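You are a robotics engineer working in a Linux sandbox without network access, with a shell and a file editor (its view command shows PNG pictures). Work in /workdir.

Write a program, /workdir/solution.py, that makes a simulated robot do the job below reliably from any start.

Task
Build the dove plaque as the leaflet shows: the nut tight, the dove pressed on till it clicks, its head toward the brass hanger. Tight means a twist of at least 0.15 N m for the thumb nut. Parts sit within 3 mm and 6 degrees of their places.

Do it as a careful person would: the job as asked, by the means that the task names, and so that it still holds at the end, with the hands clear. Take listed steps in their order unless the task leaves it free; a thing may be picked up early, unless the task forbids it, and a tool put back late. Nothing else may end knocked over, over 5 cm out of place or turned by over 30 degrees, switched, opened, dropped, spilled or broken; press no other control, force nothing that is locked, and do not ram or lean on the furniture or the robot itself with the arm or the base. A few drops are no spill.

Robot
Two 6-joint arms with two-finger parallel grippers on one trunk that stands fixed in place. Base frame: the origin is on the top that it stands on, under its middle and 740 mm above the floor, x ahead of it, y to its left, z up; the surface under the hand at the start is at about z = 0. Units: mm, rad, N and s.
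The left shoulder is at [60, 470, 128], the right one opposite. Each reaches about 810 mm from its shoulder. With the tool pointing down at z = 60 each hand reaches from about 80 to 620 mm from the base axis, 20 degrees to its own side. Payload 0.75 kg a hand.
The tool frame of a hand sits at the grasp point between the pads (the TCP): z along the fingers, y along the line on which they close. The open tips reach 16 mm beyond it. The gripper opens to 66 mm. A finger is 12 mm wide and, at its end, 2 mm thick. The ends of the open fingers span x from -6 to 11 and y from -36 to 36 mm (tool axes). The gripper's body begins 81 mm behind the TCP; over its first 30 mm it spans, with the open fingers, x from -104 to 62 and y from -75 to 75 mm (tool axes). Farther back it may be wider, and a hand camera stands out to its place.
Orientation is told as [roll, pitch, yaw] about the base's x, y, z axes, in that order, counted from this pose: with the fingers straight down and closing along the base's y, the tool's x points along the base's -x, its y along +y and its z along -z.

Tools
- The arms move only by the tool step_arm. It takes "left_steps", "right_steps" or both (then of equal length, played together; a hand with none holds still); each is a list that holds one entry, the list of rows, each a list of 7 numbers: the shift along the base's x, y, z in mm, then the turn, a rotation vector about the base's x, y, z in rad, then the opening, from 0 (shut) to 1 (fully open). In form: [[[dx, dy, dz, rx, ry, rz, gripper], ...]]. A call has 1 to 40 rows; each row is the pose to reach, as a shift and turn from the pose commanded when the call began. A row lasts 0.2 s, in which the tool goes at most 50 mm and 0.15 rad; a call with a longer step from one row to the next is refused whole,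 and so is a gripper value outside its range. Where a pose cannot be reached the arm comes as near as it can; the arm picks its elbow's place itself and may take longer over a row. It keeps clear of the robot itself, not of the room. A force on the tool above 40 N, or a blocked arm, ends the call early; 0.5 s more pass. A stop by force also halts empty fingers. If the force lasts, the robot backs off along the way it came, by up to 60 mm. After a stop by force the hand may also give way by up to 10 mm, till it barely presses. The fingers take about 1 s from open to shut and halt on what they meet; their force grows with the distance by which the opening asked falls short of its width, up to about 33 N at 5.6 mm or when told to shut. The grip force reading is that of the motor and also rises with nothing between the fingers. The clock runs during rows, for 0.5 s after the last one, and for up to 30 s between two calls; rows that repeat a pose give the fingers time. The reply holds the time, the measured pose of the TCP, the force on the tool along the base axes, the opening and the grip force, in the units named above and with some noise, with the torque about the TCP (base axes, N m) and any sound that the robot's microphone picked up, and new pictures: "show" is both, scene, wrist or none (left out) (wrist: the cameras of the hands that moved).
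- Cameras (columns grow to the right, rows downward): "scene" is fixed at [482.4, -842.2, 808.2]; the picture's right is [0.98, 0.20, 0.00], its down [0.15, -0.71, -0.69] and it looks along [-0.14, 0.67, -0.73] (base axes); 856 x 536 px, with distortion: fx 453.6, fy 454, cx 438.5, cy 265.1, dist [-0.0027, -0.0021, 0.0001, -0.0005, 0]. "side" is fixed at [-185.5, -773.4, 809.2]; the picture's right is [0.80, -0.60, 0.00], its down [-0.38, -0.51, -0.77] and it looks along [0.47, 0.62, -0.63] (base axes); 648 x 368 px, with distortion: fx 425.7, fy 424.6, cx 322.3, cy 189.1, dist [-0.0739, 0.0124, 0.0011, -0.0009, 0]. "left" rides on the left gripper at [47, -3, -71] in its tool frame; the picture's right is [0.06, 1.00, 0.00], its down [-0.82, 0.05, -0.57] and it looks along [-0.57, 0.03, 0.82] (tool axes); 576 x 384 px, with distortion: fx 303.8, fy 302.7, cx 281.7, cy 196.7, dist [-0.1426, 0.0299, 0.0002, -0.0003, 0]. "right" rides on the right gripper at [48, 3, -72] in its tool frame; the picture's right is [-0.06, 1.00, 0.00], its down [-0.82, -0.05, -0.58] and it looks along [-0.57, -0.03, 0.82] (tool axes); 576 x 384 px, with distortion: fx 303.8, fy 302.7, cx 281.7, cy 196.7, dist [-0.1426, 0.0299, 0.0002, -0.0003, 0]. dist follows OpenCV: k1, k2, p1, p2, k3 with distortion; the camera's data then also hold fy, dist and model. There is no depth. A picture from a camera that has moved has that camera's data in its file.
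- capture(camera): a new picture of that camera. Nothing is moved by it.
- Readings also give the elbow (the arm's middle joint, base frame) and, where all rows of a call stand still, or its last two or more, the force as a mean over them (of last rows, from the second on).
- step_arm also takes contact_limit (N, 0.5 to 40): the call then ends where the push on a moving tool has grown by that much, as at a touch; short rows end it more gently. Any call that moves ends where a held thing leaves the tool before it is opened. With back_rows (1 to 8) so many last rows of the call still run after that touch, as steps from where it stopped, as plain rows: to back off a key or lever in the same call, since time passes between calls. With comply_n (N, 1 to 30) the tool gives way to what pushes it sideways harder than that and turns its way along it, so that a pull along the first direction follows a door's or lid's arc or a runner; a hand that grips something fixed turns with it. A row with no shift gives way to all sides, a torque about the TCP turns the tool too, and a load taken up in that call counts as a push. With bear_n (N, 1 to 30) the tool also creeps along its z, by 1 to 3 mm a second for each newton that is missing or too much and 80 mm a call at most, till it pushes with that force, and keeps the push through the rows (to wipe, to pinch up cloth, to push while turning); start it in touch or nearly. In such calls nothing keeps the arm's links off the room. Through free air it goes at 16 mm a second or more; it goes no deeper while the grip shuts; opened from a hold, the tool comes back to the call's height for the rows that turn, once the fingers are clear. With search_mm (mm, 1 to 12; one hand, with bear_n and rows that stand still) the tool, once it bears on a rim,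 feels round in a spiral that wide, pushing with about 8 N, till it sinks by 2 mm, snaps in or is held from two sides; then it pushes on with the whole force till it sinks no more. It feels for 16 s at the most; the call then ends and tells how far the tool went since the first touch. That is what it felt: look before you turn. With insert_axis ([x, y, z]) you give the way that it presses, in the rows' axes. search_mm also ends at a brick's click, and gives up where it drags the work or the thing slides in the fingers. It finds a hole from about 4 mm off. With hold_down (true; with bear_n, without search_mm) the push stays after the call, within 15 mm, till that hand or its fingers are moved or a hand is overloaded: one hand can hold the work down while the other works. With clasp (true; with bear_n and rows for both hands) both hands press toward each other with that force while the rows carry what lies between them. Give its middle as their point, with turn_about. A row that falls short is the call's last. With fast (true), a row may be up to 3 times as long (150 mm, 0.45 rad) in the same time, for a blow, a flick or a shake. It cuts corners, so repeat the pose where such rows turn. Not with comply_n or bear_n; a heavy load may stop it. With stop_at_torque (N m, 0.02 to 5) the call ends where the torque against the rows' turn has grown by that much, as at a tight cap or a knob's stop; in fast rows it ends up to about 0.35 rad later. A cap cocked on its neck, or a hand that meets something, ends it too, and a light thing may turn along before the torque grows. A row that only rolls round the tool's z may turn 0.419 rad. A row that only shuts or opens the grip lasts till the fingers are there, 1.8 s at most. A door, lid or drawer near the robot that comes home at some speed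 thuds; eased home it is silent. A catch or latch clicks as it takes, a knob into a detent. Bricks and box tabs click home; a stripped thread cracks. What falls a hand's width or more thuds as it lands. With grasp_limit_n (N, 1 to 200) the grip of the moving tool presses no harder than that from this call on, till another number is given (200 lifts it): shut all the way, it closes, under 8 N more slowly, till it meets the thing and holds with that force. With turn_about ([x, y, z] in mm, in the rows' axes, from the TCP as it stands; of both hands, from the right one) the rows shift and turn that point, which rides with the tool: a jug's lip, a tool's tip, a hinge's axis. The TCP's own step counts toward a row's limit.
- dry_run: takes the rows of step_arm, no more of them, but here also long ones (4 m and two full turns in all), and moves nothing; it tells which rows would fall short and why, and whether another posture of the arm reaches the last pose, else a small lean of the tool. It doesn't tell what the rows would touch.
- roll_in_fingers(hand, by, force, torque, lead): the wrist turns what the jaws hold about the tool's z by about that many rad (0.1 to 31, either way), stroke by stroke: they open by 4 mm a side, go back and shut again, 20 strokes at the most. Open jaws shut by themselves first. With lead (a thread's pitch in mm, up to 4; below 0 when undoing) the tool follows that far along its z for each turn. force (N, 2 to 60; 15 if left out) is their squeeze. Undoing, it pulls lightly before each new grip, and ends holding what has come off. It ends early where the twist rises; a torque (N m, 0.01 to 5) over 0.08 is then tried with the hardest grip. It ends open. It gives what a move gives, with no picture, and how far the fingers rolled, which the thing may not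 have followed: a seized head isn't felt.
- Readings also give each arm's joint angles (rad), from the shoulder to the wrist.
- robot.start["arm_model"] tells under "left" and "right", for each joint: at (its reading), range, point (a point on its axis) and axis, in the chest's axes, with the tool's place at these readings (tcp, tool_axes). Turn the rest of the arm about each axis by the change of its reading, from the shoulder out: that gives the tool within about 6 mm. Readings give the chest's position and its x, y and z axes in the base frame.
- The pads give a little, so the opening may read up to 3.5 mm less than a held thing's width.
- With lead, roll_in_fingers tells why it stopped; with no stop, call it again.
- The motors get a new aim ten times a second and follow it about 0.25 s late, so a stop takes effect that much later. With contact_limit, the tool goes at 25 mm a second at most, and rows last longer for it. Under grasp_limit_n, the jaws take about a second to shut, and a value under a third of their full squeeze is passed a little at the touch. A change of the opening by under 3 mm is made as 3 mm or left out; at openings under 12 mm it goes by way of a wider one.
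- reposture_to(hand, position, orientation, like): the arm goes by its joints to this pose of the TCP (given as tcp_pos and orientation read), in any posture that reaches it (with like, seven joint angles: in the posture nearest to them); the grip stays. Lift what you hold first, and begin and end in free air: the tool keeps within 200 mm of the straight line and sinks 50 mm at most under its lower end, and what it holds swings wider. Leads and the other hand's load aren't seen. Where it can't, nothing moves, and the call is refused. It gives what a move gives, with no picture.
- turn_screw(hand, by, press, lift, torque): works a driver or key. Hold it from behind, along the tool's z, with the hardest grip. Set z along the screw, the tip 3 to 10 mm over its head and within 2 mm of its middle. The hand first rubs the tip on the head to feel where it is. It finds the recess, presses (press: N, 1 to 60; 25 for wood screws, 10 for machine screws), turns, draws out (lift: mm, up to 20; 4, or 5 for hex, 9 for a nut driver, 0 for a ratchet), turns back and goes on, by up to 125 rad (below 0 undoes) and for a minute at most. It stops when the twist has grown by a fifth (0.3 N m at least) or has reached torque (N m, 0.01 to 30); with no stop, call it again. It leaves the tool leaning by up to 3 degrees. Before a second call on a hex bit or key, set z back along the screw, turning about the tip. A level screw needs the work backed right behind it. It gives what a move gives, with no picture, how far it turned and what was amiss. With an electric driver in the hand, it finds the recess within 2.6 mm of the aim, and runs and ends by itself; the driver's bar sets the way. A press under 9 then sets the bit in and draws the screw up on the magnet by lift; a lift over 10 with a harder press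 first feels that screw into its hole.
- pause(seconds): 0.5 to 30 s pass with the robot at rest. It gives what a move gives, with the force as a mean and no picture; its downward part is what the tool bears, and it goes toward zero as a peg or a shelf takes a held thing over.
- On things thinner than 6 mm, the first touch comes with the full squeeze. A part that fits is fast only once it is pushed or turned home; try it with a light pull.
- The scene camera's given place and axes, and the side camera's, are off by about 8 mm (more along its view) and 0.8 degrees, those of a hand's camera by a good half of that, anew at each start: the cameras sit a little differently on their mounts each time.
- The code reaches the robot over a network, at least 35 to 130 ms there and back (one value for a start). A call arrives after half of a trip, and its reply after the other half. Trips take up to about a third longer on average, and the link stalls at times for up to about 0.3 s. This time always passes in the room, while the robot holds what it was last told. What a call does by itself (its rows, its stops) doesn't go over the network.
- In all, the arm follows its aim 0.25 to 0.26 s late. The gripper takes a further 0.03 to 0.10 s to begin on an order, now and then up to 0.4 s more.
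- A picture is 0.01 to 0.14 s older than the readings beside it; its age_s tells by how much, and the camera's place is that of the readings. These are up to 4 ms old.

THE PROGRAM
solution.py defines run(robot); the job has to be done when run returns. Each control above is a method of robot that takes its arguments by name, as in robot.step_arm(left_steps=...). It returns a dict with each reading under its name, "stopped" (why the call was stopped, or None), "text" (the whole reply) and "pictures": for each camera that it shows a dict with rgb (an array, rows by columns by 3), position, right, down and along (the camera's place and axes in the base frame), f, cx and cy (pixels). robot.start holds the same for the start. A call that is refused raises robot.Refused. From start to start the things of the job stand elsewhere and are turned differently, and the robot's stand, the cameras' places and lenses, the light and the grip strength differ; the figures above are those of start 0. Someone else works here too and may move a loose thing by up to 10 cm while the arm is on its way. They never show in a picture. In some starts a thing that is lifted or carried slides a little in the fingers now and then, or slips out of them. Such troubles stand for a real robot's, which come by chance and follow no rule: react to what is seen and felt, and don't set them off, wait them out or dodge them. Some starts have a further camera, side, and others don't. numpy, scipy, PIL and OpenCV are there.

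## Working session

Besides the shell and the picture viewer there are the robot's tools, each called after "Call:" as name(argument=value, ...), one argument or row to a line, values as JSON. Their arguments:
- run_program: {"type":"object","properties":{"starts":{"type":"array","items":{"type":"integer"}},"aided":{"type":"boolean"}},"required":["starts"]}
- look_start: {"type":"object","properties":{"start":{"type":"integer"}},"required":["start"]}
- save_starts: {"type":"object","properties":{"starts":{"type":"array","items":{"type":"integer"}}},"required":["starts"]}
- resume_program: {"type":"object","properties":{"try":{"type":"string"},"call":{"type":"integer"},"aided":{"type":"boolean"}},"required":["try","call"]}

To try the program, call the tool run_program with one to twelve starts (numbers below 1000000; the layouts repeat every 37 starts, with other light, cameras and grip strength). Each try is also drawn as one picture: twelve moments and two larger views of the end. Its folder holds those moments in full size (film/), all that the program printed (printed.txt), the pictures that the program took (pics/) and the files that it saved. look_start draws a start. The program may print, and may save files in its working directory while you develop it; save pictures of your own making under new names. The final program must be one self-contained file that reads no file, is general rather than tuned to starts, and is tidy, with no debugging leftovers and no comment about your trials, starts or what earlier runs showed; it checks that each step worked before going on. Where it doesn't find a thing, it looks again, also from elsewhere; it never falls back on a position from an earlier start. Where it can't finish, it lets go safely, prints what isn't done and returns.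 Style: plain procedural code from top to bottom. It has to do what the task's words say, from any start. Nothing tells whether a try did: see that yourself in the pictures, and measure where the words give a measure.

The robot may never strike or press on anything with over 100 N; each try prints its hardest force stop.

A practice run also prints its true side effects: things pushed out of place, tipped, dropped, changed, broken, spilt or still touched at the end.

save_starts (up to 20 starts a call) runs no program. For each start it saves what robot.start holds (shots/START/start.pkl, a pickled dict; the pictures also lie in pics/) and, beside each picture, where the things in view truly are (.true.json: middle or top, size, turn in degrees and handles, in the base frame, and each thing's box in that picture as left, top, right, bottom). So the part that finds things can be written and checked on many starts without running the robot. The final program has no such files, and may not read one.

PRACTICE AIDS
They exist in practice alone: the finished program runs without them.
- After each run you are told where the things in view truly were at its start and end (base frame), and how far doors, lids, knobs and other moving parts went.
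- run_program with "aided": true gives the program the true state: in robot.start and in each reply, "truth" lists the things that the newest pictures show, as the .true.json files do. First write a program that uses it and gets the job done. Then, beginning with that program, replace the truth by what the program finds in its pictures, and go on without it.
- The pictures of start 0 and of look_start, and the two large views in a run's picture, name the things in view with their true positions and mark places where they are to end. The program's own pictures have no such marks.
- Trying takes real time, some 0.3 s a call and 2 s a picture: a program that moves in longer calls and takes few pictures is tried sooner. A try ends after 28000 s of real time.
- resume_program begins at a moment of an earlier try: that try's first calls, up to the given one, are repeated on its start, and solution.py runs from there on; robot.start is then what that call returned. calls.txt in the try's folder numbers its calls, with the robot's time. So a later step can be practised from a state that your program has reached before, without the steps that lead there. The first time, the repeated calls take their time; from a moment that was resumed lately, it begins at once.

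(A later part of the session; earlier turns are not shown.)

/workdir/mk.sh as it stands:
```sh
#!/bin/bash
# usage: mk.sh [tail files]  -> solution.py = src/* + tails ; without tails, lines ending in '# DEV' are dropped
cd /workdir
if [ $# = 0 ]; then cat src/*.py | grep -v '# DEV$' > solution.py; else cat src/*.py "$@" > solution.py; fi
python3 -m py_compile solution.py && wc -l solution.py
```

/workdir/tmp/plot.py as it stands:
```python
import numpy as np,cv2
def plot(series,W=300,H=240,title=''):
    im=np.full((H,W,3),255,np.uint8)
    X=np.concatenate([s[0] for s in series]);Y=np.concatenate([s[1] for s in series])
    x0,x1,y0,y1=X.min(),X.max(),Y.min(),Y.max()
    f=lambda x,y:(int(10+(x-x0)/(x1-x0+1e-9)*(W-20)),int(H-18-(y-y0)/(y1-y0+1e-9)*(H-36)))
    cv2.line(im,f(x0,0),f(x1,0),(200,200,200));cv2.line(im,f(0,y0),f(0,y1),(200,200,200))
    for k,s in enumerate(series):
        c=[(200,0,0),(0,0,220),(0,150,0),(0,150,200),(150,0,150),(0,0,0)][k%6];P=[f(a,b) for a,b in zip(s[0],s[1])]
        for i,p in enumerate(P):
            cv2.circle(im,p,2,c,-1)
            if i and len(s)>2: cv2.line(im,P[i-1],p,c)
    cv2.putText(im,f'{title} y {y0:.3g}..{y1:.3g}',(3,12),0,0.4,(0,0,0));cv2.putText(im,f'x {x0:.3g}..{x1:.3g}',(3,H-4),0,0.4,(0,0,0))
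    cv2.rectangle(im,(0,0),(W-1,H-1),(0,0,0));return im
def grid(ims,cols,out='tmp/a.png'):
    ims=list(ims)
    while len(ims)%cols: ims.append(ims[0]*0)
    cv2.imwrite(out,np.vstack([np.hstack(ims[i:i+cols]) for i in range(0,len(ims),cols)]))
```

```bash
cd /workdir && cat src/70_find.py src/80_hands.py
```

```text
# ---------------------------------------------------------------- finding the things

def plate_scene(table):
    """The plate with what has been put on it, in its own axes."""
    return [(MODELS["plate"], np.eye(4))] + [(MODELS[thing.kind], thing.seat) for thing in table.fitted]


def fit_plate(shot, table, frame, spread, reaches, others=()):
    scene = [(model, inv(shot.camera) @ frame @ seat) for model, seat in plate_scene(table)]
    return fit_thing(shot, scene + list(others), 0, spread, reaches, riders=range(1, len(scene)))


def stripes_agree(shot, frame):
    """Whether the stripes that should be white at this pose of the plate are paler than the others."""
    points = [[carry(flat(0, 0, k * SLOT_ANGLE), (r, 0, PLATE_TOP)) for r in range(63, 90, 3)] for k in range(12)]
    pixels = project(shot.picture, carry(inv(shot.camera) @ frame, points))
    maps = colour_maps(shot)
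    shown = 1 - sample(np.maximum(maps[FINGER], maps[BLUE]), pixels, outside=1) + 1e-6
    paleness = sample(shot.rgb[..., 2] / (shot.rgb[..., 0] + 5), pixels)
    return np.average(paleness[::2], weights=shown[::2]) >= np.average(paleness[1::2], weights=shown[1::2])


def see_plate(shot, table, radius=130, others=(), rough=False):
    """Fits the plate in a shot, searching round its last place if need be. Its yaw is told within a sixth of a turn."""
    spread = [30, 30, 30, 0.1, 0.1, 0.1] if rough else [10, 10, 3, 0.01, 0.01, 0.1]
    if not rough:
        fit = fit_plate(shot, table, table.plate, spread, (7, 5, 3, 1.5), others)
        if fit.share > 0.75 and fit.count > 60:
            return fit
    yaws = yaw_of(table.plate) + np.radians(np.arange(-15, 15, 3))
    for _, frame in search([shot], plate_scene(table), BLUE, PLATE_TOP, table.plate[:2, 3], radius, yaws, 2, (0, 12))[:3]:
        if not stripes_agree(shot, frame):
            frame = frame @ flat(0, 0, np.copysign(SLOT_ANGLE, yaw_of(inv(frame) @ table.plate)))
        fit = fit_plate(shot, table, frame, spread, (7, 7, 7, 5, 3, 1.5), others)
        if fit.share > 0.7 and fit.count > 60:
            return fit
    return None


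def watch_plate(shot, table, others=()):
    """Notes where a shot shows the plate; gives its pose with the height and tilt that the arm's errors lend it."""
    fit = see_plate(shot, table, others=others)
    if fit is None:
        raise Lost("the back plate is not where it was")
    print("  plate", shot.n, "share %.2f n %d" % (fit.share, fit.count), six(inv(table.plate) @ shot.camera @ fit.frame) * K6)  # DEV
    table.plate = levelled(shot.camera @ fit.frame)
    return shot.camera @ fit.frame


def plate_views(arm, table):
    """Looks at the plate from many sides; gives the readings and the fit of each view."""
    views = []
    for roll, distance, lean in ((-2.4, 260, 0), (-1.2, 380, 0.55), (0, 430, 0.55), (1.2, 380, 0.55), (2.9, 400, 1.1),
                                 (2.4, 240, 0), (0, 260, 0)):
        tool = view_pose(arm, table, table.plate[:3, 3], distance, roll, lean)
        if tool is not None:
            travel(arm, table, tool)
            shot = look(arm)
            fit = see_plate(shot, table, rough=True)
            if fit:
                table.plate = levelled(shot.camera @ fit.frame)
                views.append((arm, shot.joints, fit))
    return views


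def corrected(arm, values):
    """An arm's stand, joint errors and camera mount, changed by 17 numbers."""
    stand = pose(SHOULDER[arm.hand] + values[12:15], (*values[15:17], 0)) @ pose(-SHOULDER[arm.hand])
    return stand, values[:6], arm.mount @ from_six(values[6:12])


def calibrate(arms, table):
    """Finds how each arm's readings are off from views of the plate, which lies level on the table."""
    views = [view for arm in arms for view in plate_views(arm, table)]
    slack = np.diag([0.3 ** 2] * 3 + [0.0015 ** 2] * 3)
    weights = [np.linalg.cholesky(inv(0.5 * inv(fit.information + 1e-6 * np.eye(6)) + slack)).T for _, _, fit in views]
    own = [0.025, 0.015, 0.015, 0.04, 0.03, 0.04] + [0.8] * 3 + [0.006] * 3 + [4, 4, 3, 0.006, 0.006]
    spread = np.array(own + own + [50, 50, 0.2])

    def misses(scaled):
        values = scaled * spread
        plate = table.plate @ flat(*values[34:])
        changes = {arm.hand: corrected(arm, part) for arm, part in zip(arms, values[:34].reshape(2, 17))}
        result = [scaled]
        for (arm, joints, fit), weight in zip(views, weights):
            stand, errors, mount = changes[arm.hand]
            result.append(weight @ six(inv(stand @ tool_pose(arm.hand, joints + errors) @ mount @ fit.frame) @ plate))
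        return np.concatenate(result)

    solution = least_squares(misses, np.zeros(len(spread)))
    values = solution.x * spread
    print("calibration", len(views), "cost %.1f" % solution.cost, norm(solution.fun[37:].reshape(-1, 6), axis=1))  # DEV
    if solution.cost > 12 * len(views) or min(sum(view[0] is arm for view in views) for arm in arms) < 4:
        raise Mishap("the views of the plate do not agree")
    table.plate, table.calibrated = table.plate @ flat(*values[34:]), True
    for arm, part in zip(arms, values[:34].reshape(2, 17)):
        arm.stand, arm.errors, arm.mount = corrected(arm, part)
        take_readings(arm, arm.reply)


# For each kind of loose thing: how many there are, its tone, the height of its face and in how many turns it is sought.
KINDS = {"long ray": (6, GOLD, 10, 48), "short ray": (6, WHITE, 10, 40), "disc": (1, RED, 5, 1), "nut": (1, GOLD, 8, 1),
         "dove": (1, WHITE, 7, 40)}
LYING = [10, 10, 1, 0.005, 0.005, 0.2]


def best_views(shots, kind, frame):
    """The shots that show a place best, three at most."""
    outline = carry(frame, np.insert(MODELS[kind][0].corners, 2, 8, axis=1))
    shown = [1 - sample(colour_maps(shot)[FINGER], project(shot.picture, carry(inv(shot.camera), outline))[None], 1).mean()
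             for shot in shots]
    merit = np.array([share ** 3 * sharpness(shot, frame[:3, 3]) for shot, share in zip(shots, shown)])
    return [shots[index] for index in np.argsort(-merit)[:3] if merit[index] >= 0.3 * merit.max()]


def sightings(shots, kind, centre, radius, step):
    """Where things of a kind seem to lie on the table round a place, each with a merit of 1 at best."""
    count, tone, z, turns = KINDS[kind]
    yaws = np.arange(turns) * 2 * np.pi / turns
    found = []
    for score, frame in search(shots, [(MODELS[kind], np.eye(4))], tone, z, centre, radius, yaws, step, (3, 12))[:3 * count + 5]:
        fits = [(fit_thing(shot, [(MODELS[kind], inv(shot.camera) @ frame)], 0, LYING), shot)
                for shot in best_views(shots, kind, frame)]
        fit, shot = max(fits, key=lambda pair: pair[0].count)
        share = np.mean([fit.share for fit, _ in fits])
        found.append(Record(kind=kind, frame=shot.camera @ fit.frame, merit=(score + share) / 2, score=score, share=share))
    return found


def opened(mask, width):
    return cv2.morphologyEx(mask, cv2.MORPH_OPEN, cv2.getStructuringElement(cv2.MORPH_ELLIPSE, (width, width)))


def map_table(shots, table):
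    """Finds the table top's outline, and the leaflet as the largest thing that stands on it."""
    half, step = SURVEY_RADIUS // 4, 4
    corner = np.array(SURVEY_CENTRE) - half * step

    def largest(mask):
        patches = cv2.findContours(mask, cv2.RETR_EXTERNAL, cv2.CHAIN_APPROX_NONE)[0]
        if not patches:
            raise Mishap("the table top and the leaflet were not made out")
        return max(patches, key=cv2.contourArea)

    bare = opened((cv2.medianBlur(overhead(shots, TABLE, SURVEY_CENTRE, half, step, 0)[0], 3) > 0.4).astype(np.uint8), 5)
    hull = cv2.convexHull(largest(bare))
    table.outline = (hull * step + corner).astype(np.float32)
    covered = opened(cv2.fillConvexPoly(np.zeros_like(bare), hull, 1) & (1 - bare), 19)
    corners = cv2.boxPoints(cv2.minAreaRect(largest(covered))) * step + corner
    start, end = min(zip(corners, np.roll(corners, 1, axis=0)), key=lambda side: side[0][0] + side[1][0])
    table.leaflet = flat(*(start + end) / 2, np.arctan((start[0] - end[0]) / (end[1] - start[1])))
    table.leaflet_width = norm(end - start)


def still_to_fit(table, kind):
    return KINDS[kind][0] - sum(thing.kind == kind for thing in table.fitted)


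def list_loose(shots, table):
    """The likeliest sightings on the table top that do not overlap, no more of a kind than are still to be fitted."""
    found = [thing for kind in KINDS if still_to_fit(table, kind)
             for thing in sightings(shots, kind, SURVEY_CENTRE, SURVEY_RADIUS, 3)]
    built = [Record(kind="plate", frame=table.plate)]
    built += [Record(kind=thing.kind, frame=table.plate @ thing.seat) for thing in table.fitted]
    loose = []
    for thing in sorted(found, key=lambda thing: -thing.merit):
        footprint = circles(thing.kind, thing.frame)
        if (thing.merit > 0.62 and has_room(table, footprint, -10) and not in_the_way(loose + built, footprint, -7)
                and sum(other.kind == thing.kind for other in loose) < still_to_fit(table, thing.kind)):
            loose.append(thing)
    return loose


def look_round(arm, table):
    """Shots of the arm's side of the table from high by its own foot; each survey takes them from other places."""
    turn = 0.3 * np.sin(2.0 * table.surveys)
    views = [(bearing, 1.0) for bearing in (0.0, 0.55, 1.1, 1.6)] + [(bearing, 0.55) for bearing in (1.7, 0.9, 0.2)]
    shots = []
    arm.grip = 1.0
    for bearing, lean in views:
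        tool = polar(arm, inward(arm) * (bearing + turn), 275, 310) @ pose(turn=(0, -lean, 0)) @ DOWN @ flat(0, 0, 2.85)
        if can_take(arm, table, tool):
            travel(arm, table, tool)
            shots.append(look(arm))
    return shots


def survey(arms, table):
    """Looks over the whole table, up to three times, for the plate and for all that is still to be fitted."""
    shots = []
    for _ in range(3):
        shots += [shot for arm in arms for shot in look_round(arm, table)]
        table.surveys += 1
        places = search(shots, plate_scene(table), BLUE, PLATE_TOP, SURVEY_CENTRE, 450, [0, 0.17, 0.35], 4, (0, 20))
        if not places:
            continue
        table.plate = flat(*places[0][1][:2, 3], yaw_of(table.plate))
        if not table.calibrated:
            calibrate(arms, table)
            for shot in shots:
                shot.camera = true_tool(shot.arm, shot.joints) @ shot.arm.mount
        else:
            watch_plate(best_views(shots, "plate", table.plate)[0], table)
        map_table(shots, table)
        table.loose = list_loose(shots, table)
        print("survey", [(t.kind[:4], round(float(t.merit), 2)) for t in table.loose], six(table.leaflet))  # DEV
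        if len(table.loose) == sum(still_to_fit(table, kind) for kind in KINDS):
            return
    if table.outline is None:
        raise Mishap("the back plate was not found")


# ---------------------------------------------------------------- taking things and laying them down

FINGERTIPS = np.array([3.0, 0.0, 16.0])
ANY_TURN = [(turn, 0.0) for turn in np.arange(16) * np.pi / 8]
RAY_TURNS = [(turn, abs(turn)) for turn in (0, 0.14, -0.14, 0.4, -0.4, 0.7, -0.7)]
# How each kind is taken: where the fingertips go, in its axes; how wide it is there; how wide the
# fingers open for it; and the turns of the hand about the upright, each with what speaks against it.
GRIPS = {
    "long ray": Record(spot=(34, 0, 2), width=16, opening=32, turns=RAY_TURNS),
    "short ray": Record(spot=(34, 0, 2), width=15.5, opening=32, turns=RAY_TURNS),
    "disc": Record(spot=(0, 0, 6.5), width=38, opening=56, turns=ANY_TURN),
    "nut": Record(spot=(0, 0, 2), width=27.5, opening=44, turns=ANY_TURN),
    "dove": Record(spot=(-2, 0, 6.3), width=22, opening=38, turns=[(0, 0.0), (np.pi, 0.0)]),
    "plate": Record(spot=(0, 0, 26), width=6, opening=34, turns=ANY_TURN),
}


def grasps(kind):
    """The tool poses in which a thing can be taken, in its axes, each with what speaks against it."""
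    grip = GRIPS[kind]
    for turn, cost in grip.turns:
        for pitch in (0, 0.15, -0.15, 0.3, -0.3, 0.5, -0.5, 0.7, -0.7):
            for sideways in (0, 0.15, -0.15, 0.3, -0.3) if grip.turns is not ANY_TURN else (0,):
                rise = 5 * abs(np.sin(pitch)) + (grip.opening / 2 - 2) * abs(np.sin(sideways))
                upright = raised(pose(grip.spot, (0, 0, turn)), rise) @ DOWN
                yield (cost + (1 + abs(pitch) + 2 * abs(sideways)) * bool(pitch or sideways),
                       upright @ pose(turn=(sideways, 0, 0)) @ pose(turn=(0, pitch, 0)) @ pose(-FINGERTIPS))


def finger_circles(tool, opening):
    """The footprint of the open fingers' ends."""
    return np.c_[carry(tool, [(3, side * (opening / 2 + 1), 10) for side in (1, -1)])[:, :2], (7, 7)]


def plan_grasp(arms, table, thing, suits=lambda arm, grasp: True):
    """The best arm and grasp for a thing among those that suit its purpose; None if there is none."""
    others = [other for other in table.loose if other is not thing]
    choices = []
    for cost, grasp in grasps(thing.kind):
        tool = thing.frame @ grasp
        for arm in arms:
            if reach_of(arm, tool) < 760 and can_take(arm, table, tool, 0.02) and suits(arm, grasp):
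                crowded = len(in_the_way(others, finger_circles(tool, GRIPS[thing.kind].opening), 0))
                effort = reach_of(arm, tool) / 2000 + abs(aim(arm, tool)[5]) / 30
                choices.append((cost + effort + 0.5 * crowded, arm, grasp))
    for _, arm, grasp in sorted(choices, key=lambda choice: choice[0]):
        if clears_itself(arm, table, thing.frame @ grasp):
            return arm, grasp
    return None


def see_thing(shot, table, thing):
    """Finds a loose thing in a close shot, where it lay or near by."""
    model = MODELS[thing.kind]
    fit = fit_thing(shot, [(model, inv(shot.camera) @ thing.frame)], 0, LYING, (10, 6, 3, 1.5))
    print("  see", thing.kind, shot.n, "share %.2f n %d" % (fit.share, fit.count), six(inv(thing.frame) @ shot.camera @ fit.frame) * K6)  # DEV
    if fit.share > 0.7 and fit.count > 25:
        thing.frame = shot.camera @ fit.frame
        return
    others = [other for other in table.loose if other is not thing]
    found = [seen for seen in sightings([shot], thing.kind, thing.frame[:2, 3], 130, 2)
             if seen.merit > 0.7 and not in_the_way(others, circles(thing.kind, seen.frame), -7)]
    if not found:
        raise Lost(f"the {thing.kind} is not where it was")
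    thing.frame = max(found, key=lambda seen: seen.merit).frame


def reach_down(arm, tool):
    """Goes down to a pose and mends what the joints' friction has left of the way."""
    move(arm, raised(tool, 22))
    for _ in range(2):
        if apart(arm.tool, tool) > 2.5:
            move(arm, raised(tool, 18))
    for _ in range(4):
        move(arm, tool, step=12)
        miss = arm.tool[:3, 3] - tool[:3, 3]
        print("  down", miss)  # DEV
        if -1.6 < miss[2] < 1.2 and norm(miss[:2]) < 2.5:
            break
    if miss[2] > 3.5 or norm(miss[:2]) > 6:
        raise Mishap("the fingers did not get down round the thing")


def is_holding(arm):
    return arm.held is not None and arm.gap > GRIPS[arm.held.kind].width / 2


def close_on(arm, thing, grasp):
    """Lowers the open fingers round a thing and shuts them, which draws it into their middle."""
    grip = GRIPS[thing.kind]
    reach_down(arm, thing.frame @ grasp)
    set_grip(arm, 0)
    print("  gap", arm.gap, arm.tool[:3, 3] - (thing.frame @ grasp)[:3, 3])  # DEV
    if abs(arm.gap - grip.width + 0.5) > 3:
        raise Mishap(f"the fingers did not shut on the {thing.kind}")
    spot = inv(arm.tool) @ thing.frame @ pose(grip.spot)
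    upright = pose(spot[:3, 3] * (1, 0, 1), (0, np.arctan2(-spot[0, 2], -spot[2, 2]), 0)) @ DOWN
    turn = yaw_of(inv(upright) @ spot)
    turn = turn if grip.turns is ANY_TURN else np.pi * round(turn / np.pi)
    arm.held, arm.hold = thing, upright @ flat(0, 0, turn) @ inv(pose(grip.spot))


def see_held(arm, shot, scene):
    """Measures how the thing sits in the fingers; the scene is what lies behind it."""
    scene = scene + [(MODELS[arm.held.kind], inv(arm.mount) @ arm.hold)]
    fit = fit_thing(shot, scene, len(scene) - 1, [3, 1.5, 1, 0.015, 0.015, 0.05], (12, 8, 4, 2))
    print("  held", shot.n, "share %.2f n %d" % (fit.share, fit.count), six(inv(arm.hold) @ arm.mount @ fit.frame) * K6, arm.gap)  # DEV
    arm.hold = arm.mount @ fit.frame
    return fit.share


def pick(arm, table, thing, grasp):
    """Looks at a loose thing from above and takes it."""
    planned = thing.frame
    arm.grip = 1.0
    travel(arm, table, thing.frame @ grasp, above=80)
    see_thing(look(arm), table, thing)
    if GRIPS[thing.kind].turns is ANY_TURN:
        thing.frame = thing.frame @ flat(0, 0, yaw_of(inv(thing.frame) @ planned))
    if apart(thing.frame, planned) > 20 or not can_take(arm, table, thing.frame @ grasp):
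        raise Mishap(f"the {thing.kind} lies otherwise than was thought")
    arm.grip = GRIPS[thing.kind].opening / 66
    close_on(arm, thing, grasp)


def held_height(arm):
    return carry(arm.tool @ arm.hold, GRIPS[arm.held.kind].spot * np.array([1, 1, 0]))[2]


def let_go(arm, wider=10.0):
    """Opens the fingers a little and draws them off upward."""
    set_grip(arm, arm.gap + wider)
    arm.held = None
    move_joints(arm, line(arm, arm.joints, (0, 0, 25)), step=12)


def lay_down(arm, place):
    """Lowers the held thing onto the table at a place and lets it go."""
    move(arm, place @ inv(arm.hold), step=12)
    for _ in range(3):
        print("  laid", held_height(arm))  # DEV
        if held_height(arm) > 0.7:
            sink(arm, held_height(arm) + 0.5)
    arm.held.frame = levelled(arm.tool @ arm.hold)
    let_go(arm)


def free_place(arm, table):
    """A place on the table for the held thing from where it is easily taken again."""
    thing = arm.held
    taken = [other for other in table.loose if other is not thing]
    taken += [Record(kind="plaque", frame=frame) for frame in (table.plate, table.bench)]
    spot = pose(GRIPS[thing.kind].spot * np.array([1, 1, 0]))
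    places = [polar(arm, inward(arm) * bearing, reach, 0) @ flat(0, 0, turn) @ inv(spot)
              for bearing in np.arange(-0.4, 1.9, 0.12) for reach in range(230, 540, 35)
              for turn in np.linspace(-2.4, 2.4, 7)]
    now = arm.tool @ arm.hold
    places.sort(key=lambda place: apart(place, now) + 20 * abs(yaw_of(inv(now) @ place)))
    for gap in (30, 15):
        for place in places:
            footprint = circles(thing.kind, place)
            if (not in_the_way(taken, footprint, gap) and has_room(table, footprint, 2.5 * gap)
                    and can_take(arm, table, place @ inv(arm.hold), 0.1) and norm((place @ spot)[:2, 3]) > 175):
                return place
    raise Mishap(f"there is no room for the {thing.kind}")


def put_aside(arm, table):
    place = free_place(arm, table)
    print("  aside", arm.held.kind, six(place))  # DEV
    travel(arm, table, place @ inv(arm.hold), above=20)
    lay_down(arm, place)


def take(arms, table, thing, suits=lambda arm, grasp: True):
    """Takes a loose thing as well as it can be had; gives the arm that holds it."""
    plan = plan_grasp(arms, table, thing, suits)
    if plan is None:
        raise Mishap(f"the {thing.kind} cannot be reached")
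    print("take", thing.kind, plan[0].hand, six(thing.frame), "tilt %.2f" % tilt_of(plan[1]), "call", plan[0].robot.calls)  # DEV
    pick(plan[0], table, thing, plan[1])
    return plan[0]
```

```bash
cd /workdir && cat src/85_rays.py src/95_run.py dev/log.py tmp/devlib.py tmp/g7.py
```

```text
# ---------------------------------------------------------------- the plate and its rays

RAYS = ("long ray", "short ray")
RAY_GRASP = pose(GRIPS["long ray"].spot) @ DOWN @ pose(-FINGERTIPS)


def slot_seat(number):
    """Where a ray lies on the plate. The even slots are marked white, the odd ones gold."""
    return flat(0, 0, number * SLOT_ANGLE) @ pose((SLOT_END + 0.7, 0, PLATE_TOP))


def empty_slots(table, kind):
    filled = [thing.slot for thing in table.fitted if thing.kind == kind]
    return [number for number in range(kind == "long ray", 12, 2) if number not in filled]


def slots_in_reach(arm, table, plate, kind, spare=0.0):
    return {number for number in empty_slots(table, kind)
            if can_take(arm, table, raised(plate @ slot_seat(number) @ RAY_GRASP, 8), spare)}


def nearer_arm(arms, thing):
    return min(arms, key=lambda arm: reach_of(arm, thing.frame @ pose(GRIPS[thing.kind].spot)))


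def serves(arms, table, plate, kind, spare=0.0):
    """Whether, with the plate in this pose, there is a slot for each ray of a kind in reach of the arm nearer to it."""
    slots = [slots_in_reach(arm, table, plate, kind, spare) for arm in arms]
    owners = [nearer_arm(arms, thing) for thing in table.loose if thing.kind == kind]
    return (len(slots[0] | slots[1]) == len(empty_slots(table, kind))
            and all(len(own) >= owners.count(arm) for arm, own in zip(arms, slots)))


def choose_bench(arms, table):
    """A pose for the plate between the two arms in which all its rays can be fitted."""
    def cost(plate):
        crowd = len(in_the_way(table.loose, circles("plaque", plate), 12))
        stretch = max(reach_of(arm, plate) for arm in arms)
        return crowd + stretch / 5 + 2 * abs(yaw_of(inv(table.plate) @ plate))

    plates = sorted((flat(x, y, yaw_of(table.plate) + turn) for x in range(200, 290, 10) for y in range(-30, 31, 10)
                     for turn in np.radians(np.arange(-30, 30, 5))), key=cost)
    for kinds, spare in ((RAYS, 0.13), (RAYS, 0.06), (RAYS[:1] if still_to_fit(table, RAYS[0]) else RAYS[1:], 0.03)):
        for plate in plates:
            if has_room(table, circles("plaque", plate), 5) and all(serves(arms, table, plate, kind, spare) for kind in kinds):
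                return plate
    raise Mishap("there is no place where the arms reach all the slots")


def move_plate(arms, table):
    """Takes the plate by its bolt to the bench: over the loose parts while it is empty, else along the table."""
    plate = Record(kind="plate", frame=table.plate)
    plan = plan_grasp(arms, table, plate, lambda arm, grasp: can_take(arm, table, table.bench @ grasp, 0.02)
                      and abs(aim(arm, table.bench @ grasp)[5] - aim(arm, table.plate @ grasp)[5]) < 2)
    if plan is None:
        raise Mishap("the back plate cannot be reached")
    arm, grasp = plan
    print("move plate", arm.hand, six(table.plate), six(table.bench), "tilt %.2f" % tilt_of(grasp), "call", arm.robot.calls)  # DEV
    arm.grip = GRIPS["plate"].opening / 66
    travel(arm, table, plate.frame @ grasp, above=70)
    seen = watch_plate(look(arm), table)
    if apart(seen, plate.frame) > 15:
        raise Mishap("the back plate lies otherwise than was thought")
    plate.frame = seen
    close_on(arm, plate, grasp)
    lift = 0 if table.fitted else 32
    way = six(inv(table.plate) @ table.bench)
    stops = [table.plate @ from_six(way * share) for share in np.linspace(0, 1, int(norm(way[:2]) / 40) + 2)]
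    move(arm, *[raised(stop, lift) @ inv(arm.hold) for stop in stops], step=6 if table.fitted else 15)
    lay_down(arm, table.bench)
    table.plate = plate.frame
    travel(arm, table, plate.frame @ grasp, above=70)
    watch_plate(look(arm), table)


def shoulder_to(arm, height):
    """The readings with the shoulder alone turned till the held thing's origin is at that height."""
    joints = arm.joints.copy()
    for _ in range(3):
        place = true_tool(arm, joints) @ arm.hold
        joints[1] += (place[2, 3] - height) / reach_of(arm, place)
    return joints


def see_both(arm, table):
    """Measures the plate and the held thing in one shot; gives the plate's pose."""
    shot = look(arm)
    plate = watch_plate(shot, table, [(MODELS[arm.held.kind], inv(arm.mount) @ arm.hold)])
    if see_held(arm, shot, [(model, inv(shot.camera) @ plate @ seat) for model, seat in plate_scene(table)]) < 0.45:
        raise Mishap(f"the {arm.held.kind} has shifted in the fingers")
    return plate


def line_up(arm, entry):
    """Settles the arm till sinking would take the dovetail to its entry; tells how far it has had to go."""
    before = arm.tool
    for _ in range(7):
        landing = true_tool(arm, shoulder_to(arm, entry[2, 3])) @ arm.hold
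        miss = six(inv(entry @ pose((10, 0, 0))) @ landing @ pose((10, 0, 0)))
        print("  miss", miss * K6, "height %.1f" % (inv(entry) @ arm.tool @ arm.hold)[2, 3])  # DEV
        if abs(miss[0]) < 0.7 and abs(miss[1]) + 10 * abs(miss[5]) < 0.3:
            break
        settle(arm, aim(arm, entry @ inv(arm.hold)))
    return apart(before, arm.tool)


def drop_in(arm, table, number):
    """Lowers the held ray into a slot and lets it go there."""
    seat = slot_seat(number)
    entry = seat @ pose((0.6, 0, TEETH_TOP - PLATE_TOP))
    travel(arm, table, table.plate @ entry @ inv(arm.hold), above=13)
    settle(arm, aim(arm, table.plate @ entry @ inv(arm.hold)))
    for _ in range(8):
        plate = see_both(arm, table)
        above = raised(plate @ entry @ inv(arm.hold), 13)
        if not can_take(arm, table, above):
            raise Mishap("the slot is out of reach")
        if apart(above, arm.tool) > 10:
            travel(arm, table, above)
        elif line_up(arm, plate @ entry) < 3:
            sink(arm, (inv(plate @ seat) @ arm.tool @ arm.hold)[2, 3] - 1)
            for _ in range(3):
                height = (inv(plate @ seat) @ arm.tool @ arm.hold)[2, 3]
                print("  sunk", six(inv(plate @ seat) @ arm.tool @ arm.hold) * K6)  # DEV
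                if height > 0.8:
                    sink(arm, 3)
            if (inv(plate @ seat) @ arm.tool @ arm.hold)[2, 3] < 2.5:
                arm.held.frame = arm.tool @ arm.hold
                let_go(arm, 8)
                return
            move(arm, above, step=12)
    raise Mishap(f"the {arm.held.kind} did not go into its slot")


def check_ray(arm, table, thing, number):
    """Looks whether a ray lies flat in its slot, and notes it as fitted if so."""
    arm.grip = 1.0
    move_joints(arm, line(arm, arm.joints, (0, 0, TRAVEL_HEIGHT - arm.tool[2, 3])), step=20)
    shot, seat = look(arm), slot_seat(number)
    plate = watch_plate(shot, table, [(MODELS[thing.kind], inv(shot.camera) @ table.plate @ seat)])
    scene = [(model, inv(shot.camera) @ plate @ place) for model, place in plate_scene(table) + [(MODELS[thing.kind], seat)]]
    fit = fit_thing(shot, scene, len(scene) - 1, [3, 3, 3, 0.03, 0.05, 0.05])
    off = six(inv(plate @ seat) @ shot.camera @ fit.frame)
    print("  check", shot.n, "share %.2f" % fit.share, off * K6)  # DEV
    if fit.share < 0.5 or norm(off[:3]) > 2.8 or norm(off[3:]) > 0.09:
        raise Mishap(f"the {thing.kind} does not lie flat in its slot")
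    thing.seat, thing.slot = seat, number
    table.loose.remove(thing)
    table.fitted.append(thing)


def fit_ray(arms, table, kind):
    """Does the next thing toward fitting the rays of a kind: clears the bench, brings the plate there or fits a ray."""
    rays = [thing for thing in table.loose if thing.kind == kind]
    if not rays:
        raise Lost(f"a {kind} is missing")
    ready = serves(arms, table, table.plate, kind, 0.02) and has_room(table, circles("plaque", table.plate), 0)
    if ready and (table.fitted or serves(arms, table, table.plate, RAYS[1], 0.04)):
        table.bench = table.plate
    else:
        table.bench = choose_bench(arms, table)
    crowd = in_the_way(table.loose, circles("plaque", table.bench), 0 if table.bench is table.plate else 12)
    if crowd:
        put_aside(take(arms, table, crowd[0]), table)
    elif table.bench is not table.plate:
        move_plate(arms, table)
    else:
        owners = [nearer_arm(arms, thing) for thing in rays]
        arm = min(owners, key=owners.count)
        thing = rays[owners.index(arm)]
        take([arm], table, thing)
        if tilt_of(arm.hold) > 0.1:
            put_aside(arm, table)
            return
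        shared = slots_in_reach(arm.other, table, table.plate, kind, 0.02)
        number = min(slots_in_reach(arm, table, table.plate, kind, 0.02),
                     key=lambda number: (number in shared, reach_of(arm, table.plate @ slot_seat(number))))
        print(" slot", number, "reach %.0f" % reach_of(arm, table.plate @ slot_seat(number) @ RAY_GRASP))  # DEV
        drop_in(arm, table, number)
        check_ray(arm, table, thing, number)


# ---------------------------------------------------------------- the job

STEPS = {"long ray": fit_ray, "short ray": fit_ray}
MISHAPS_IN_A_ROW = 3


def free_hands(arms, table):
    """Lays down what the hands hold and lifts them clear."""
    for arm in arms:
        if is_holding(arm) and arm.held.kind == "plate":
            lay_down(arm, levelled(arm.tool @ arm.hold))
        elif is_holding(arm):
            put_aside(arm, table)
        elif arm.held is not None or arm.grip == 0:
            table.known = table.known and arm.held is None
            let_go(arm)


def build(arms, table):
    for kind, step in STEPS.items():
        mishaps = 0
        while still_to_fit(table, kind):
            checkpoint(arms, table)  # DEV
            before = len(table.fitted)
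            try:
                free_hands(arms, table)
                if not table.known:
                    survey(arms, table)
                    table.known = True
                step(arms, table, kind)
            except Mishap as mishap:
                print("MISHAP", mishap, "call", arms[0].robot.calls)  # DEV
                mishaps += 1
                table.known = table.known and not isinstance(mishap, Lost)
                if mishaps > MISHAPS_IN_A_ROW:
                    raise Unfinished(mishap)
            if len(table.fitted) > before:
                mishaps = 0


def run(robot):
    robot = Spy(robot)  # DEV
    arms = [new_arm(robot, hand) for hand in HANDS]
    arms[0].other, arms[1].other = arms[1], arms[0]
    table = Record(plate=np.eye(4), bench=np.eye(4), loose=[], fitted=[], outline=None, leaflet=None, surveys=0,
                   known=False, calibrated=False)
    finish(arms, table)


def finish(arms, table):
    try:
        build(arms, table)
    except Unfinished as reason:
        print("Not done:", reason)
    for arm in arms:
        park(arm, table)

import pickle, os, time
np.set_printoptions(precision=2,suppress=True,linewidth=200)
DEV=Record(n=0,truth={},robot=None)
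class Spy:
    def __init__(s,robot):
        s.r=robot;s.start=robot.start;s.Refused=robot.Refused;s.note(robot.start);s.calls=0
        with open('calls.pkl','wb') as o: pickle.dump(('start',{},{k:v for k,v in s.start.items() if k not in('pictures','truth')}),o)
    def note(s,reply):
        if 'truth' in reply and reply.get('pictures'): DEV.truth=reply['truth']
    def __getattr__(s,name):
        def f(**kw):
            r=getattr(s.r,name)(**kw);s.calls+=1;s.note(r)
            with open('calls.pkl','ab') as o: pickle.dump((name,kw,{k:v for k,v in r.items() if k not in('pictures','truth')}),o)
            if r.get('stopped'): print('  [call',s.calls,name,'STOPPED:',r['stopped'],']')
            return r
        return f
_make_shot=make_shot
def make_shot(arm,picture):
    s=_make_shot(arm,picture);s.n=DEV.n;DEV.n+=1
    d=dict(vars(s));d.pop('rgb');d.pop('fingers');d.pop('arm');d['hand']=arm.hand;d['hold']=getattr(arm,'hold',None);d['held']=arm.held and arm.held.kind;t=getattr(DEV,'table',None);d['plate']=t and t.plate;d['fitted']=t and [(x.kind,x.seat) for x in t.fitted];p=dict(picture);p['rgb']=cv2.imencode('.png',p['rgb'])[1];d['picture']=p
    d['mount']=arm.mount;d['truth']=DEV.truth;d['tag']=getattr(DEV,'tag',None);d['call']=getattr(arm.robot,'calls',0)
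    pickle.dump(d,open(f'shot{s.n:03d}.pkl','wb'))
    return s
def true_pose(t):
    x,y,z=t['centre'];a=np.radians(t['yaw']);n=t['name']
    if n=='back plate': return flat(x,y,a+np.pi/2)@pose((-22,0,0))
    if n=='long ray': return flat(x,y,a)@pose((-53.5,0,0))
    if n=='short ray': return flat(x,y,a)@pose((-37.5,0,0))
    if n=='wooden dove': return flat(x,y,a+np.pi/2)@pose((2.3,0,0))
    return flat(x,y,a)
KIND={'back plate':'plate','long ray':'long ray','short ray':'short ray','clamp disc':'disc','thumb nut':'nut','wooden dove':'dove'}

_print=print
def print(*a):
    with open('log.txt','a') as o: _print(*a,file=o)

K6=np.array([1,1,1,1e3,1e3,1e3])
import sys,io,glob,types
class _P(pickle.Pickler):
    def persistent_id(s,o): return 'robot' if isinstance(o,Spy) else 'Record' if o is Record else None
def checkpoint(arms,table):
    DEV.table=table;c=arms[0].robot.calls
    with open(f'ck{c:04d}.pkl','wb') as f: _P(f).dump((arms,table,DEV.n))
    print('CK',c,len(table.fitted),'t',max(a.reply['clock'] for a in arms))
_run=run
def run(robot):
    if robot.start.get('clock',1)==0: return _run(robot)
    robot=Spy(robot)
    class U(pickle.Unpickler):
        def persistent_load(s,p): return robot if p=='robot' else Record
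    arms,table,DEV.n=U(io.BytesIO(RESUME[1])).load();robot.calls=RESUME[0];DEV.table=table
    finish(arms,table)
import glob,pickle,time,sys
exec(''.join(open(f).read() for f in sorted(glob.glob('/workdir/src/*.py'))))
sys.path.insert(0,'/workdir/tmp')
from plot import plot,grid
np.set_printoptions(precision=2,suppress=True,linewidth=200)
_l=pickle.load(open('/workdir/shots/0/start.pkl','rb'));NOM={h:inv(tool_pose(h,read_joints(_l,h)))@camera_axes(_l['pictures'][h]) for h in HANDS}
def mkshot(pic,reply,h,mount=None):
    q=read_joints(reply,h);mount=NOM[h] if mount is None else mount
    s=Record(picture=pic,rgb=pic['rgb'].astype(np.float32),hand=h,joints=q,gap=reply[h+'_finger_gap'],maps=None)
    s.camera=tool_pose(h,q)@mount;s.fingers=finger_mask(pic,mount,s.gap);return s
def draw(shot,scene,idx,sc=1.0,crop=None,txt=''):
    im=cv2.resize(shot.picture['rgb'][...,::-1],None,fx=sc,fy=sc,interpolation=cv2.INTER_CUBIC).copy()
    c=cv2.findContours(shot.fingers.astype(np.uint8),cv2.RETR_LIST,cv2.CHAIN_APPROX_NONE)[0]
    cv2.polylines(im,[(x*sc).astype(np.int32) for x in c],False,(255,0,255))
    for i in idx:
        P,W,C=visible_edges(shot,scene,i)
        if not len(P): continue
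        uv,n=edge_pixels(shot.picture,scene[i][1],P,W);o,st=find_edges(shot.rgb,uv,n,C,1.5)
        for p,a,b in zip(uv,o,st): cv2.circle(im,tuple(np.round((p+.5)*sc-.5).astype(int).tolist()),1 if sc>1.2 else 0,(0,255,0) if abs(a)<.9 and b>4.8 else (0,0,255),-1)
    if crop: im=im[int(crop[1]*sc):int(crop[3]*sc),int(crop[0]*sc):int(crop[2]*sc)].copy()
    cv2.putText(im,txt,(4,im.shape[0]-6),0,0.45,(0,255,255));return im
def true_pose(t):
    x,y,z=t['centre'];a=np.radians(t['yaw']);n=t['name']
    if n=='back plate': return flat(x,y,a+np.pi/2)@pose((-22,0,0))
    if n=='long ray': return flat(x,y,a)@pose((-53.5,0,0))
    if n=='short ray': return flat(x,y,a)@pose((-37.5,0,0))
    if n=='wooden dove': return flat(x,y,a+np.pi/2)@pose((2.3,0,0))
    return flat(x,y,a)
KIND={'back plate':'plate','long ray':'long ray','short ray':'short ray','clamp disc':'disc','thumb nut':'nut','wooden dove':'dove'}
def load(run,n,mount=None):
    d=pickle.load(open(f'{run}/shot{n:03d}.pkl','rb'));s=Record(**d);s.picture['rgb']=cv2.imdecode(s.picture['rgb'],1)
    s.rgb=s.picture['rgb'].astype(np.float32);s.fingers=finger_mask(s.picture,s.mount,s.gap);return s
def nshots(run): return len(glob.glob(run+'/shot*.pkl'))
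from scipy.spatial import cKDTree
def allpts(model): return np.vstack([np.insert(p.points,2,z,axis=1) for p in model for z in (p.top,p.bottom)])
def bundle(make,x,shots,frames,sp,spread=[30]*3+[.1]*3,iters=3,reach=1.5,names=None):
    x=np.array(x,float);x0=x.copy();sp=np.broadcast_to(sp,x.shape);pri=list(frames)
    for it in range(iters):
        m=make(x);A=allpts(m);tree=cKDTree(A);dA=[]
        for j in range(len(x)):
            d=np.zeros(len(x));d[j]=1e-6;B=allpts(make(x+d))
            if len(B)!=len(A): d=-d;B=allpts(make(x+d))
            dA.append((B-A)/d[j])
        H=np.diag(1/sp**2);g=(x-x0)/sp**2;rs=[];sh=[]
        for i,s in enumerate(shots):
            f=fit_thing(s,[(m,frames[i])],0,spread,(3,reach),prior=pri[i]);frames[i]=F=f.frame;sh.append(f.share)
            P,W,C=visible_edges(s,[(m,F)],0)
            if len(P)<20: continue
            uv,n=edge_pixels(s.picture,F,P,W);o,st=find_edges(s.rgb,uv,n,C,reach);idx=tree.query(P)[1]
            w=ramp(st,3,9)/(1+(o/(0.4*reach))**2)**2
            Jx=np.array([((project(s.picture,carry(F,P+1e-3*d[idx]))-uv)*n).sum(1)*1e3 for d in dA]).T
            Jf=np.array([((project(s.picture,carry(F@from_six(d),P))-uv)*n).sum(1)*1e5 for d in np.eye(6)*1e-5]).T
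            S=np.diag(1/np.array(spread,float)**2);Hff=Jf.T@(Jf*w[:,None])+S;Hxf=Jx.T@(Jf*w[:,None]);gf=-Jf.T@(w*o)+S@six(inv(pri[i])@F)
            H+=Jx.T@(Jx*w[:,None])-Hxf@np.linalg.solve(Hff,Hxf.T);g+=-Jx.T@(w*o)-Hxf@np.linalg.solve(Hff,gf);rs.append(np.sqrt((w*o*o).sum()/w.sum()))
        x-=np.linalg.solve(H,g)
    print('rms %.2f share %.2f'%(np.mean(rs),np.mean(sh)))
    if names: print(' '.join(f'{n}={v:.2f}({s:.2f})' for n,v,s in zip(names,x,np.sqrt(np.diag(inv(H))))))
    return x
def calls(run):
    out=[]
    with open(run+'/calls.pkl','rb') as f:
        while True:
            try: out.append(pickle.load(f))
            except EOFError: return out
def track(run,h):
    C=calls(run);T=tool_pose(h,read_joints(C[0][2],h));out=[(0,joint_angles(h,T),read_joints(C[0][2],h),C[0][2],0)]
    for i,(n,kw,r) in enumerate(C):
        if h+'_steps' not in kw: continue
        row=kw[h+'_steps'][0][-1];T=T.copy();T[:3,3]+=row[:3];T[:3,:3]=pose(turn=row[3:6])[:3,:3]@T[:3,:3]
        if r['stopped']: T=tool_pose(h,read_joints(r,h))
        out.append((i,joint_angles(h,T),read_joints(r,h),r,len(kw[h+'_steps'][0])))
    return out
def cload(run,n):
    s=load(run,n);S,E,M=pickle.load(open(run+'/cal.pkl','rb'))[s.hand];s.cam0=s.camera;s.camera=S@tool_pose(s.hand,s.joints+E)@M;return s
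K6=np.array([1,1,1,1e3,1e3,1e3])
exec(open('/workdir/tmp/devlib.py').read())
def one(run):
    S=[cload(run,n) for n in range(2,16)];t0=time.time()
    import json;tr=json.load(open(f'shots/{int(run.split("start")[1])%37}/pics/000_scene.true.json'))['things']
    table=Record(plate=true_pose(tr[0]),fitted=[]);map_table(S,table);L=list_loose(S,table);table.loose=L
    ok=lambda t:any(KIND[x['name']]==t.kind and apart(t.frame,true_pose(x))<18 and (t.kind in('nut','disc') or abs(yaw_of(inv(true_pose(x))@t.frame))<.2) for x in tr)
    arms=[Record(hand=h,stand=np.eye(4),errors=np.zeros(6)) for h in HANDS];t0=time.time();B=choose_bench(arms,table)
    return f'{run[-2:]} {len(L)} wrong {[(t.kind,t.merit,six(t.frame)) for t in L if not ok(t)]} {L[-1].merit:.2f} {six(table.leaflet)} bench {six(B)} {time.time()-t0:.1f}s'
from multiprocessing import Pool
cv2.setNumThreads(1)
for o in Pool(2).imap(one,sorted(glob.glob('runs/014_*'))): print(o)
```

```bash
cd /workdir && python3 - <<'E'
s=open('src/70_find.py').read()
s=s.replace('''# ---------------------------------------------------------------- finding the things
''','''# ---------------------------------------------------------------- finding the things

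SURVEY_CENTRE, SURVEY_RADIUS = (300, 0), 700

''',1)
open('src/70_find.py','w').write(s)
E
time OMP_NUM_THREADS=1 python3 tmp/g7.py; ./mk.sh dev/log.py; cat tmp/ms.py
```

```text
37 15 wrong [] 0.87 [565.04  66.05   0.     0.     0.    -0.17] bench [210.     0.     0.     0.     0.    -0.26] 0.3s
38 15 wrong [] 0.84 [577.95 -16.99   0.     0.     0.     0.18] bench [210.     0.     0.     0.     0.    -0.26] 0.3s
39 15 wrong [] 0.85 [524.43  29.41   0.     0.     0.     0.17] bench [220.     0.     0.     0.     0.    -0.21] 0.3s
40 15 wrong [] 0.84 [515.54  51.47   0.     0.     0.     0.21] bench [220.     0.     0.     0.     0.    -0.19] 0.3s
41 15 wrong [] 0.77 [ 525.75 -148.88    0.      0.      0.     -0.19] bench [210.     0.     0.     0.     0.    -0.26] 0.2s
42 15 wrong [] 0.80 [424.53  11.01   0.     0.     0.    -0.55] bench [220.    10.     0.     0.     0.    -0.24] 0.4s
43 15 wrong [] 0.74 [584.86 -45.7    0.     0.     0.     0.06] bench [220.     0.     0.     0.     0.     2.84] 0.3s
44 15 wrong [] 0.86 [582.66  -2.63   0.     0.     0.     0.12] bench [220.     0.     0.     0.     0.    -0.21] 0.3s
45 15 wrong [] 0.82 [589.05  19.25   0.     0.     0.    -0.21] bench [220.     0.     0.     0.     0.    -0.28] 0.3s
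46 15 wrong [] 0.70 [533.29  78.52   0.     0.     0.     0.22] bench [220.     0.     0.     0.     0.    -0.16] 0.3s
47 15 wrong [] 0.79 [563.58 -55.78   0.     0.     0.     0.25] bench [240.     0.     0.     0.     0.    -0.14] 0.3s
58 14 wrong [] 0.62 [562.93 -83.29   0.     0.     0.    -0.23] bench [220.     0.     0.     0.     0.     1.78] 0.3s
1468 solution.py
exec(open('/workdir/tmp/devlib.py').read())
# ms.py RUN "[idx]" cols scale [crop]
run=sys.argv[1];sc=float(sys.argv[4]);crop=eval(sys.argv[5]) if len(sys.argv)>5 else (0,0,576,384);ims=[]
for n in eval(sys.argv[2]):
    s=load(run,n);im=s.picture['rgb'][crop[1]:crop[3],crop[0]:crop[2],::-1];im=cv2.resize(im,None,fx=sc,fy=sc,interpolation=cv2.INTER_CUBIC if sc>1 else cv2.INTER_AREA).copy()
    cv2.putText(im,f'{n} {s.hand[0]} c{s.call}',(4,im.shape[0]-6),0,.5,(0,255,255));ims.append(im)
grid(ims,int(sys.argv[3]))
real	0m37.203s
user	1m8.256s
sys	0m1.258s
```

View /workdir/start0/pics/000_scene.png

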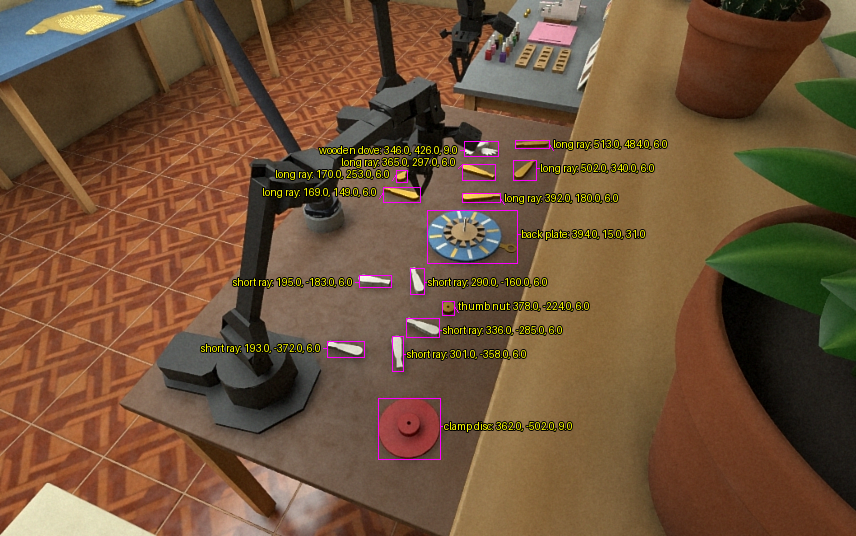

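Call:
run_program(
  starts=[0,1,7],
  aided=true,
)

```text
start 0: the program ran to its end; ended at 274 s after 135 calls; force stops 0; side effects: none; picture: runs/015_start0/film.png
truly, at the start (base frame, mm): back plate middle [394.0, 15.0, 31.0], turned -100.0 degrees; long ray middle [169.0, 149.0, 6.0], turned -10.0 degrees; long ray middle [513.0, 484.0, 6.0], turned 20.0 degrees; long ray middle [170.0, 253.0, 6.0], turned -124.0 degrees; long ray middle [392.0, 180.0, 6.0], turned -164.0 degrees; long ray middle [365.0, 297.0, 6.0], turned 161.0 degrees; long ray middle [502.0, 340.0, 6.0], turned -115.0 degrees; short ray middle [336.0, -285.0, 6.0], turned -13.0 degrees; short ray middle [290.0, -160.0, 6.0], turned -61.0 degrees; short ray middle [195.0, -183.0, 6.0], turned -179.0 degrees; short ray middle [301.0, -358.0, 6.0], turned 112.0 degrees; short ray middle [542.0, -207.0, 6.0], turned -98.0 degrees; short ray middle [193.0, -372.0, 6.0], turned -4.0 degrees; clamp disc middle [362.0, -502.0, 9.0], turned -45.0 degrees; thumb nut middle [378.0, -224.0, 6.0], turned -165.0 degrees; wooden dove middle [346.0, 426.0, 9.0], turned -44.0 degrees
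truly, at the end (base frame, mm): back plate middle [244.0, -2.0, 31.0], turned -99.0 degrees; long ray middle [64.0, 184.0, 6.0], turned 136.0 degrees; long ray middle [513.0, 484.0, 6.0], turned 20.0 degrees; long ray middle [170.0, 253.0, 6.0], turned -124.0 degrees; long ray middle [392.0, 180.0, 6.0], turned -164.0 degrees; long ray middle [236.0, 91.0, 16.0], turned 79.0 degrees; long ray middle [502.0, 340.0, 6.0], turned -115.0 degrees; short ray middle [336.0, -285.0, 6.0], turned -13.0 degrees; short ray middle [225.0, -262.0, 6.0], turned -85.0 degrees; short ray middle [195.0, -183.0, 6.0], turned -179.0 degrees; short ray middle [301.0, -358.0, 6.0], turned 112.0 degrees; short ray middle [542.0, -207.0, 6.0], turned -98.0 degrees; short ray middle [193.0, -372.0, 6.0], turned -4.0 degrees; clamp disc middle [362.0, -502.0, 9.0], turned -45.0 degrees; thumb nut middle [378.0, -224.0, 6.0], turned -165.0 degrees; wooden dove middle [346.0, 426.0, 9.0], turned -44.0 degrees

start 1: the program ran to its end; ended at 368 s after 188 calls; force stops 0; side effects: none; picture: runs/015_start1/film.png
truly, at the start (base frame, mm): back plate middle [412.0, -43.0, 31.0], turned -80.0 degrees; long ray middle [234.0, 1.0, 6.0], turned 116.0 degrees; long ray middle [183.0, 351.0, 6.0], turned 171.0 degrees; long ray middle [238.0, 162.0, 6.0], turned 179.0 degrees; long ray middle [406.0, 108.0, 6.0], turned 8.0 degrees; long ray middle [405.0, 198.0, 6.0], turned -151.0 degrees; long ray middle [434.0, 286.0, 6.0], turned 18.0 degrees; short ray middle [327.0, -260.0, 6.0], turned -59.0 degrees; short ray middle [424.0, -315.0, 6.0], turned 83.0 degrees; short ray middle [425.0, -228.0, 6.0], turned 173.0 degrees; short ray middle [549.0, -257.0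, 6.0], turned 54.0 degrees; short ray middle [212.0, -209.0, 6.0], turned 157.0 degrees; short ray middle [262.0, -418.0, 6.0], turned -140.0 degrees; clamp disc middle [558.0, -398.0, 9.0], turned -139.0 degrees; thumb nut middle [592.0, -516.0, 6.0], turned 97.0 degrees; wooden dove middle [406.0, 432.0, 9.0], turned -116.0 degrees
truly, at the end (base frame, mm): back plate middle [244.0, -1.0, 31.0], turned -100.0 degrees; long ray middle [207.0, -86.0, 16.0], turned -100.0 degrees; long ray middle [183.0, 351.0, 6.0], turned 171.0 degrees; long ray middle [245.0, 208.0, 6.0], turned 170.0 degrees; long ray middle [154.0, 61.0, 16.0], turned 141.0 degrees; long ray middle [405.0, 198.0, 6.0], turned -151.0 degrees; long ray middle [238.0, 92.0, 16.0], turned 81.0 degrees; short ray middle [327.0, -260.0, 6.0], turned -59.0 degrees; short ray middle [424.0, -315.0, 6.0], turned 83.0 degrees; short ray middle [425.0, -228.0, 6.0], turned 173.0 degrees; short ray middle [549.0, -257.0, 6.0], turned 54.0 degrees; short ray middle [212.0, -209.0, 6.0], turned 157.0 degrees; short ray middle [262.0, -418.0, 6.0], turned -140.0 degrees; clamp disc middle [558.0, -398.0, 9.0], turned -139.0 degrees; thumb nut middle [592.0, -516.0, 6.0], turned 97.0 degrees; wooden dove middle [406.0, 432.0, 9.0], turned -116.0 degrees

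start 7: the program ran to its end; ended at 357 s after 339 calls; force stops 0; side effects: none; picture: runs/015_start7/film.png
truly, at the start (base frame, mm): back plate middle [432.0, -114.0, 31.0], turned -87.0 degrees; long ray middle [313.0, 90.0, 6.0], turned 55.0 degrees; long ray middle [204.0, 307.0, 6.0], turned 112.0 degrees; long ray middle [310.0, 257.0, 6.0], turned -8.0 degrees; long ray middle [449.0, 57.0, 6.0], turned -111.0 degrees; long ray middle [481.0, 152.0, 6.0], turned 2.0 degrees; long ray middle [380.0, 197.0, 6.0], turned 4.0 degrees; short ray middle [223.0, -229.0, 6.0], turned -137.0 degrees; short ray middle [91.0, -235.0, 6.0], turned 23.0 degrees; short ray middle [490.0, -413.0, 6.0], turned 75.0 degrees; short ray middle [235.0, -8.0, 6.0], turned -83.0 degrees; short ray middle [335.0, -358.0, 6.0], turned 140.0 degrees; short ray middle [639.0, -387.0, 6.0], turned 78.0 degrees; clamp disc middle [370.0, -544.0, 9.0], turned 105.0 degrees; thumb nut middle [413.0, -330.0, 6.0], turned 116.0 degrees; wooden dove middle [487.0, 361.0, 9.0], turned -149.0 degrees
truly, at the end (base frame, mm): back plate middle [432.0, -114.0, 31.0], turned -87.0 degrees; long ray middle [313.0, 90.0, 6.0], turned 55.0 degrees; long ray middle [204.0, 307.0, 6.0], turned 112.0 degrees; long ray middle [310.0, 257.0, 6.0], turned -8.0 degrees; long ray middle [449.0, 57.0, 6.0], turned -111.0 degrees; long ray middle [481.0, 152.0, 6.0], turned 2.0 degrees; long ray middle [380.0, 197.0, 6.0], turned 4.0 degrees; short ray middle [223.0, -229.0, 6.0], turned -137.0 degrees; short ray middle [91.0, -235.0, 6.0], turned 23.0 degrees; short ray middle [490.0, -413.0, 6.0], turned 75.0 degrees; short ray middle [235.0, -8.0, 6.0], turned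 -83.0 degrees; short ray middle [335.0, -358.0, 6.0], turned 140.0 degrees; short ray middle [639.0, -387.0, 6.0], turned 78.0 degrees; clamp disc middle [370.0, -544.0, 9.0], turned 105.0 degrees; thumb nut middle [413.0, -330.0, 6.0], turned 116.0 degrees; wooden dove middle [487.0, 361.0, 9.0], turned -149.0 degrees
```

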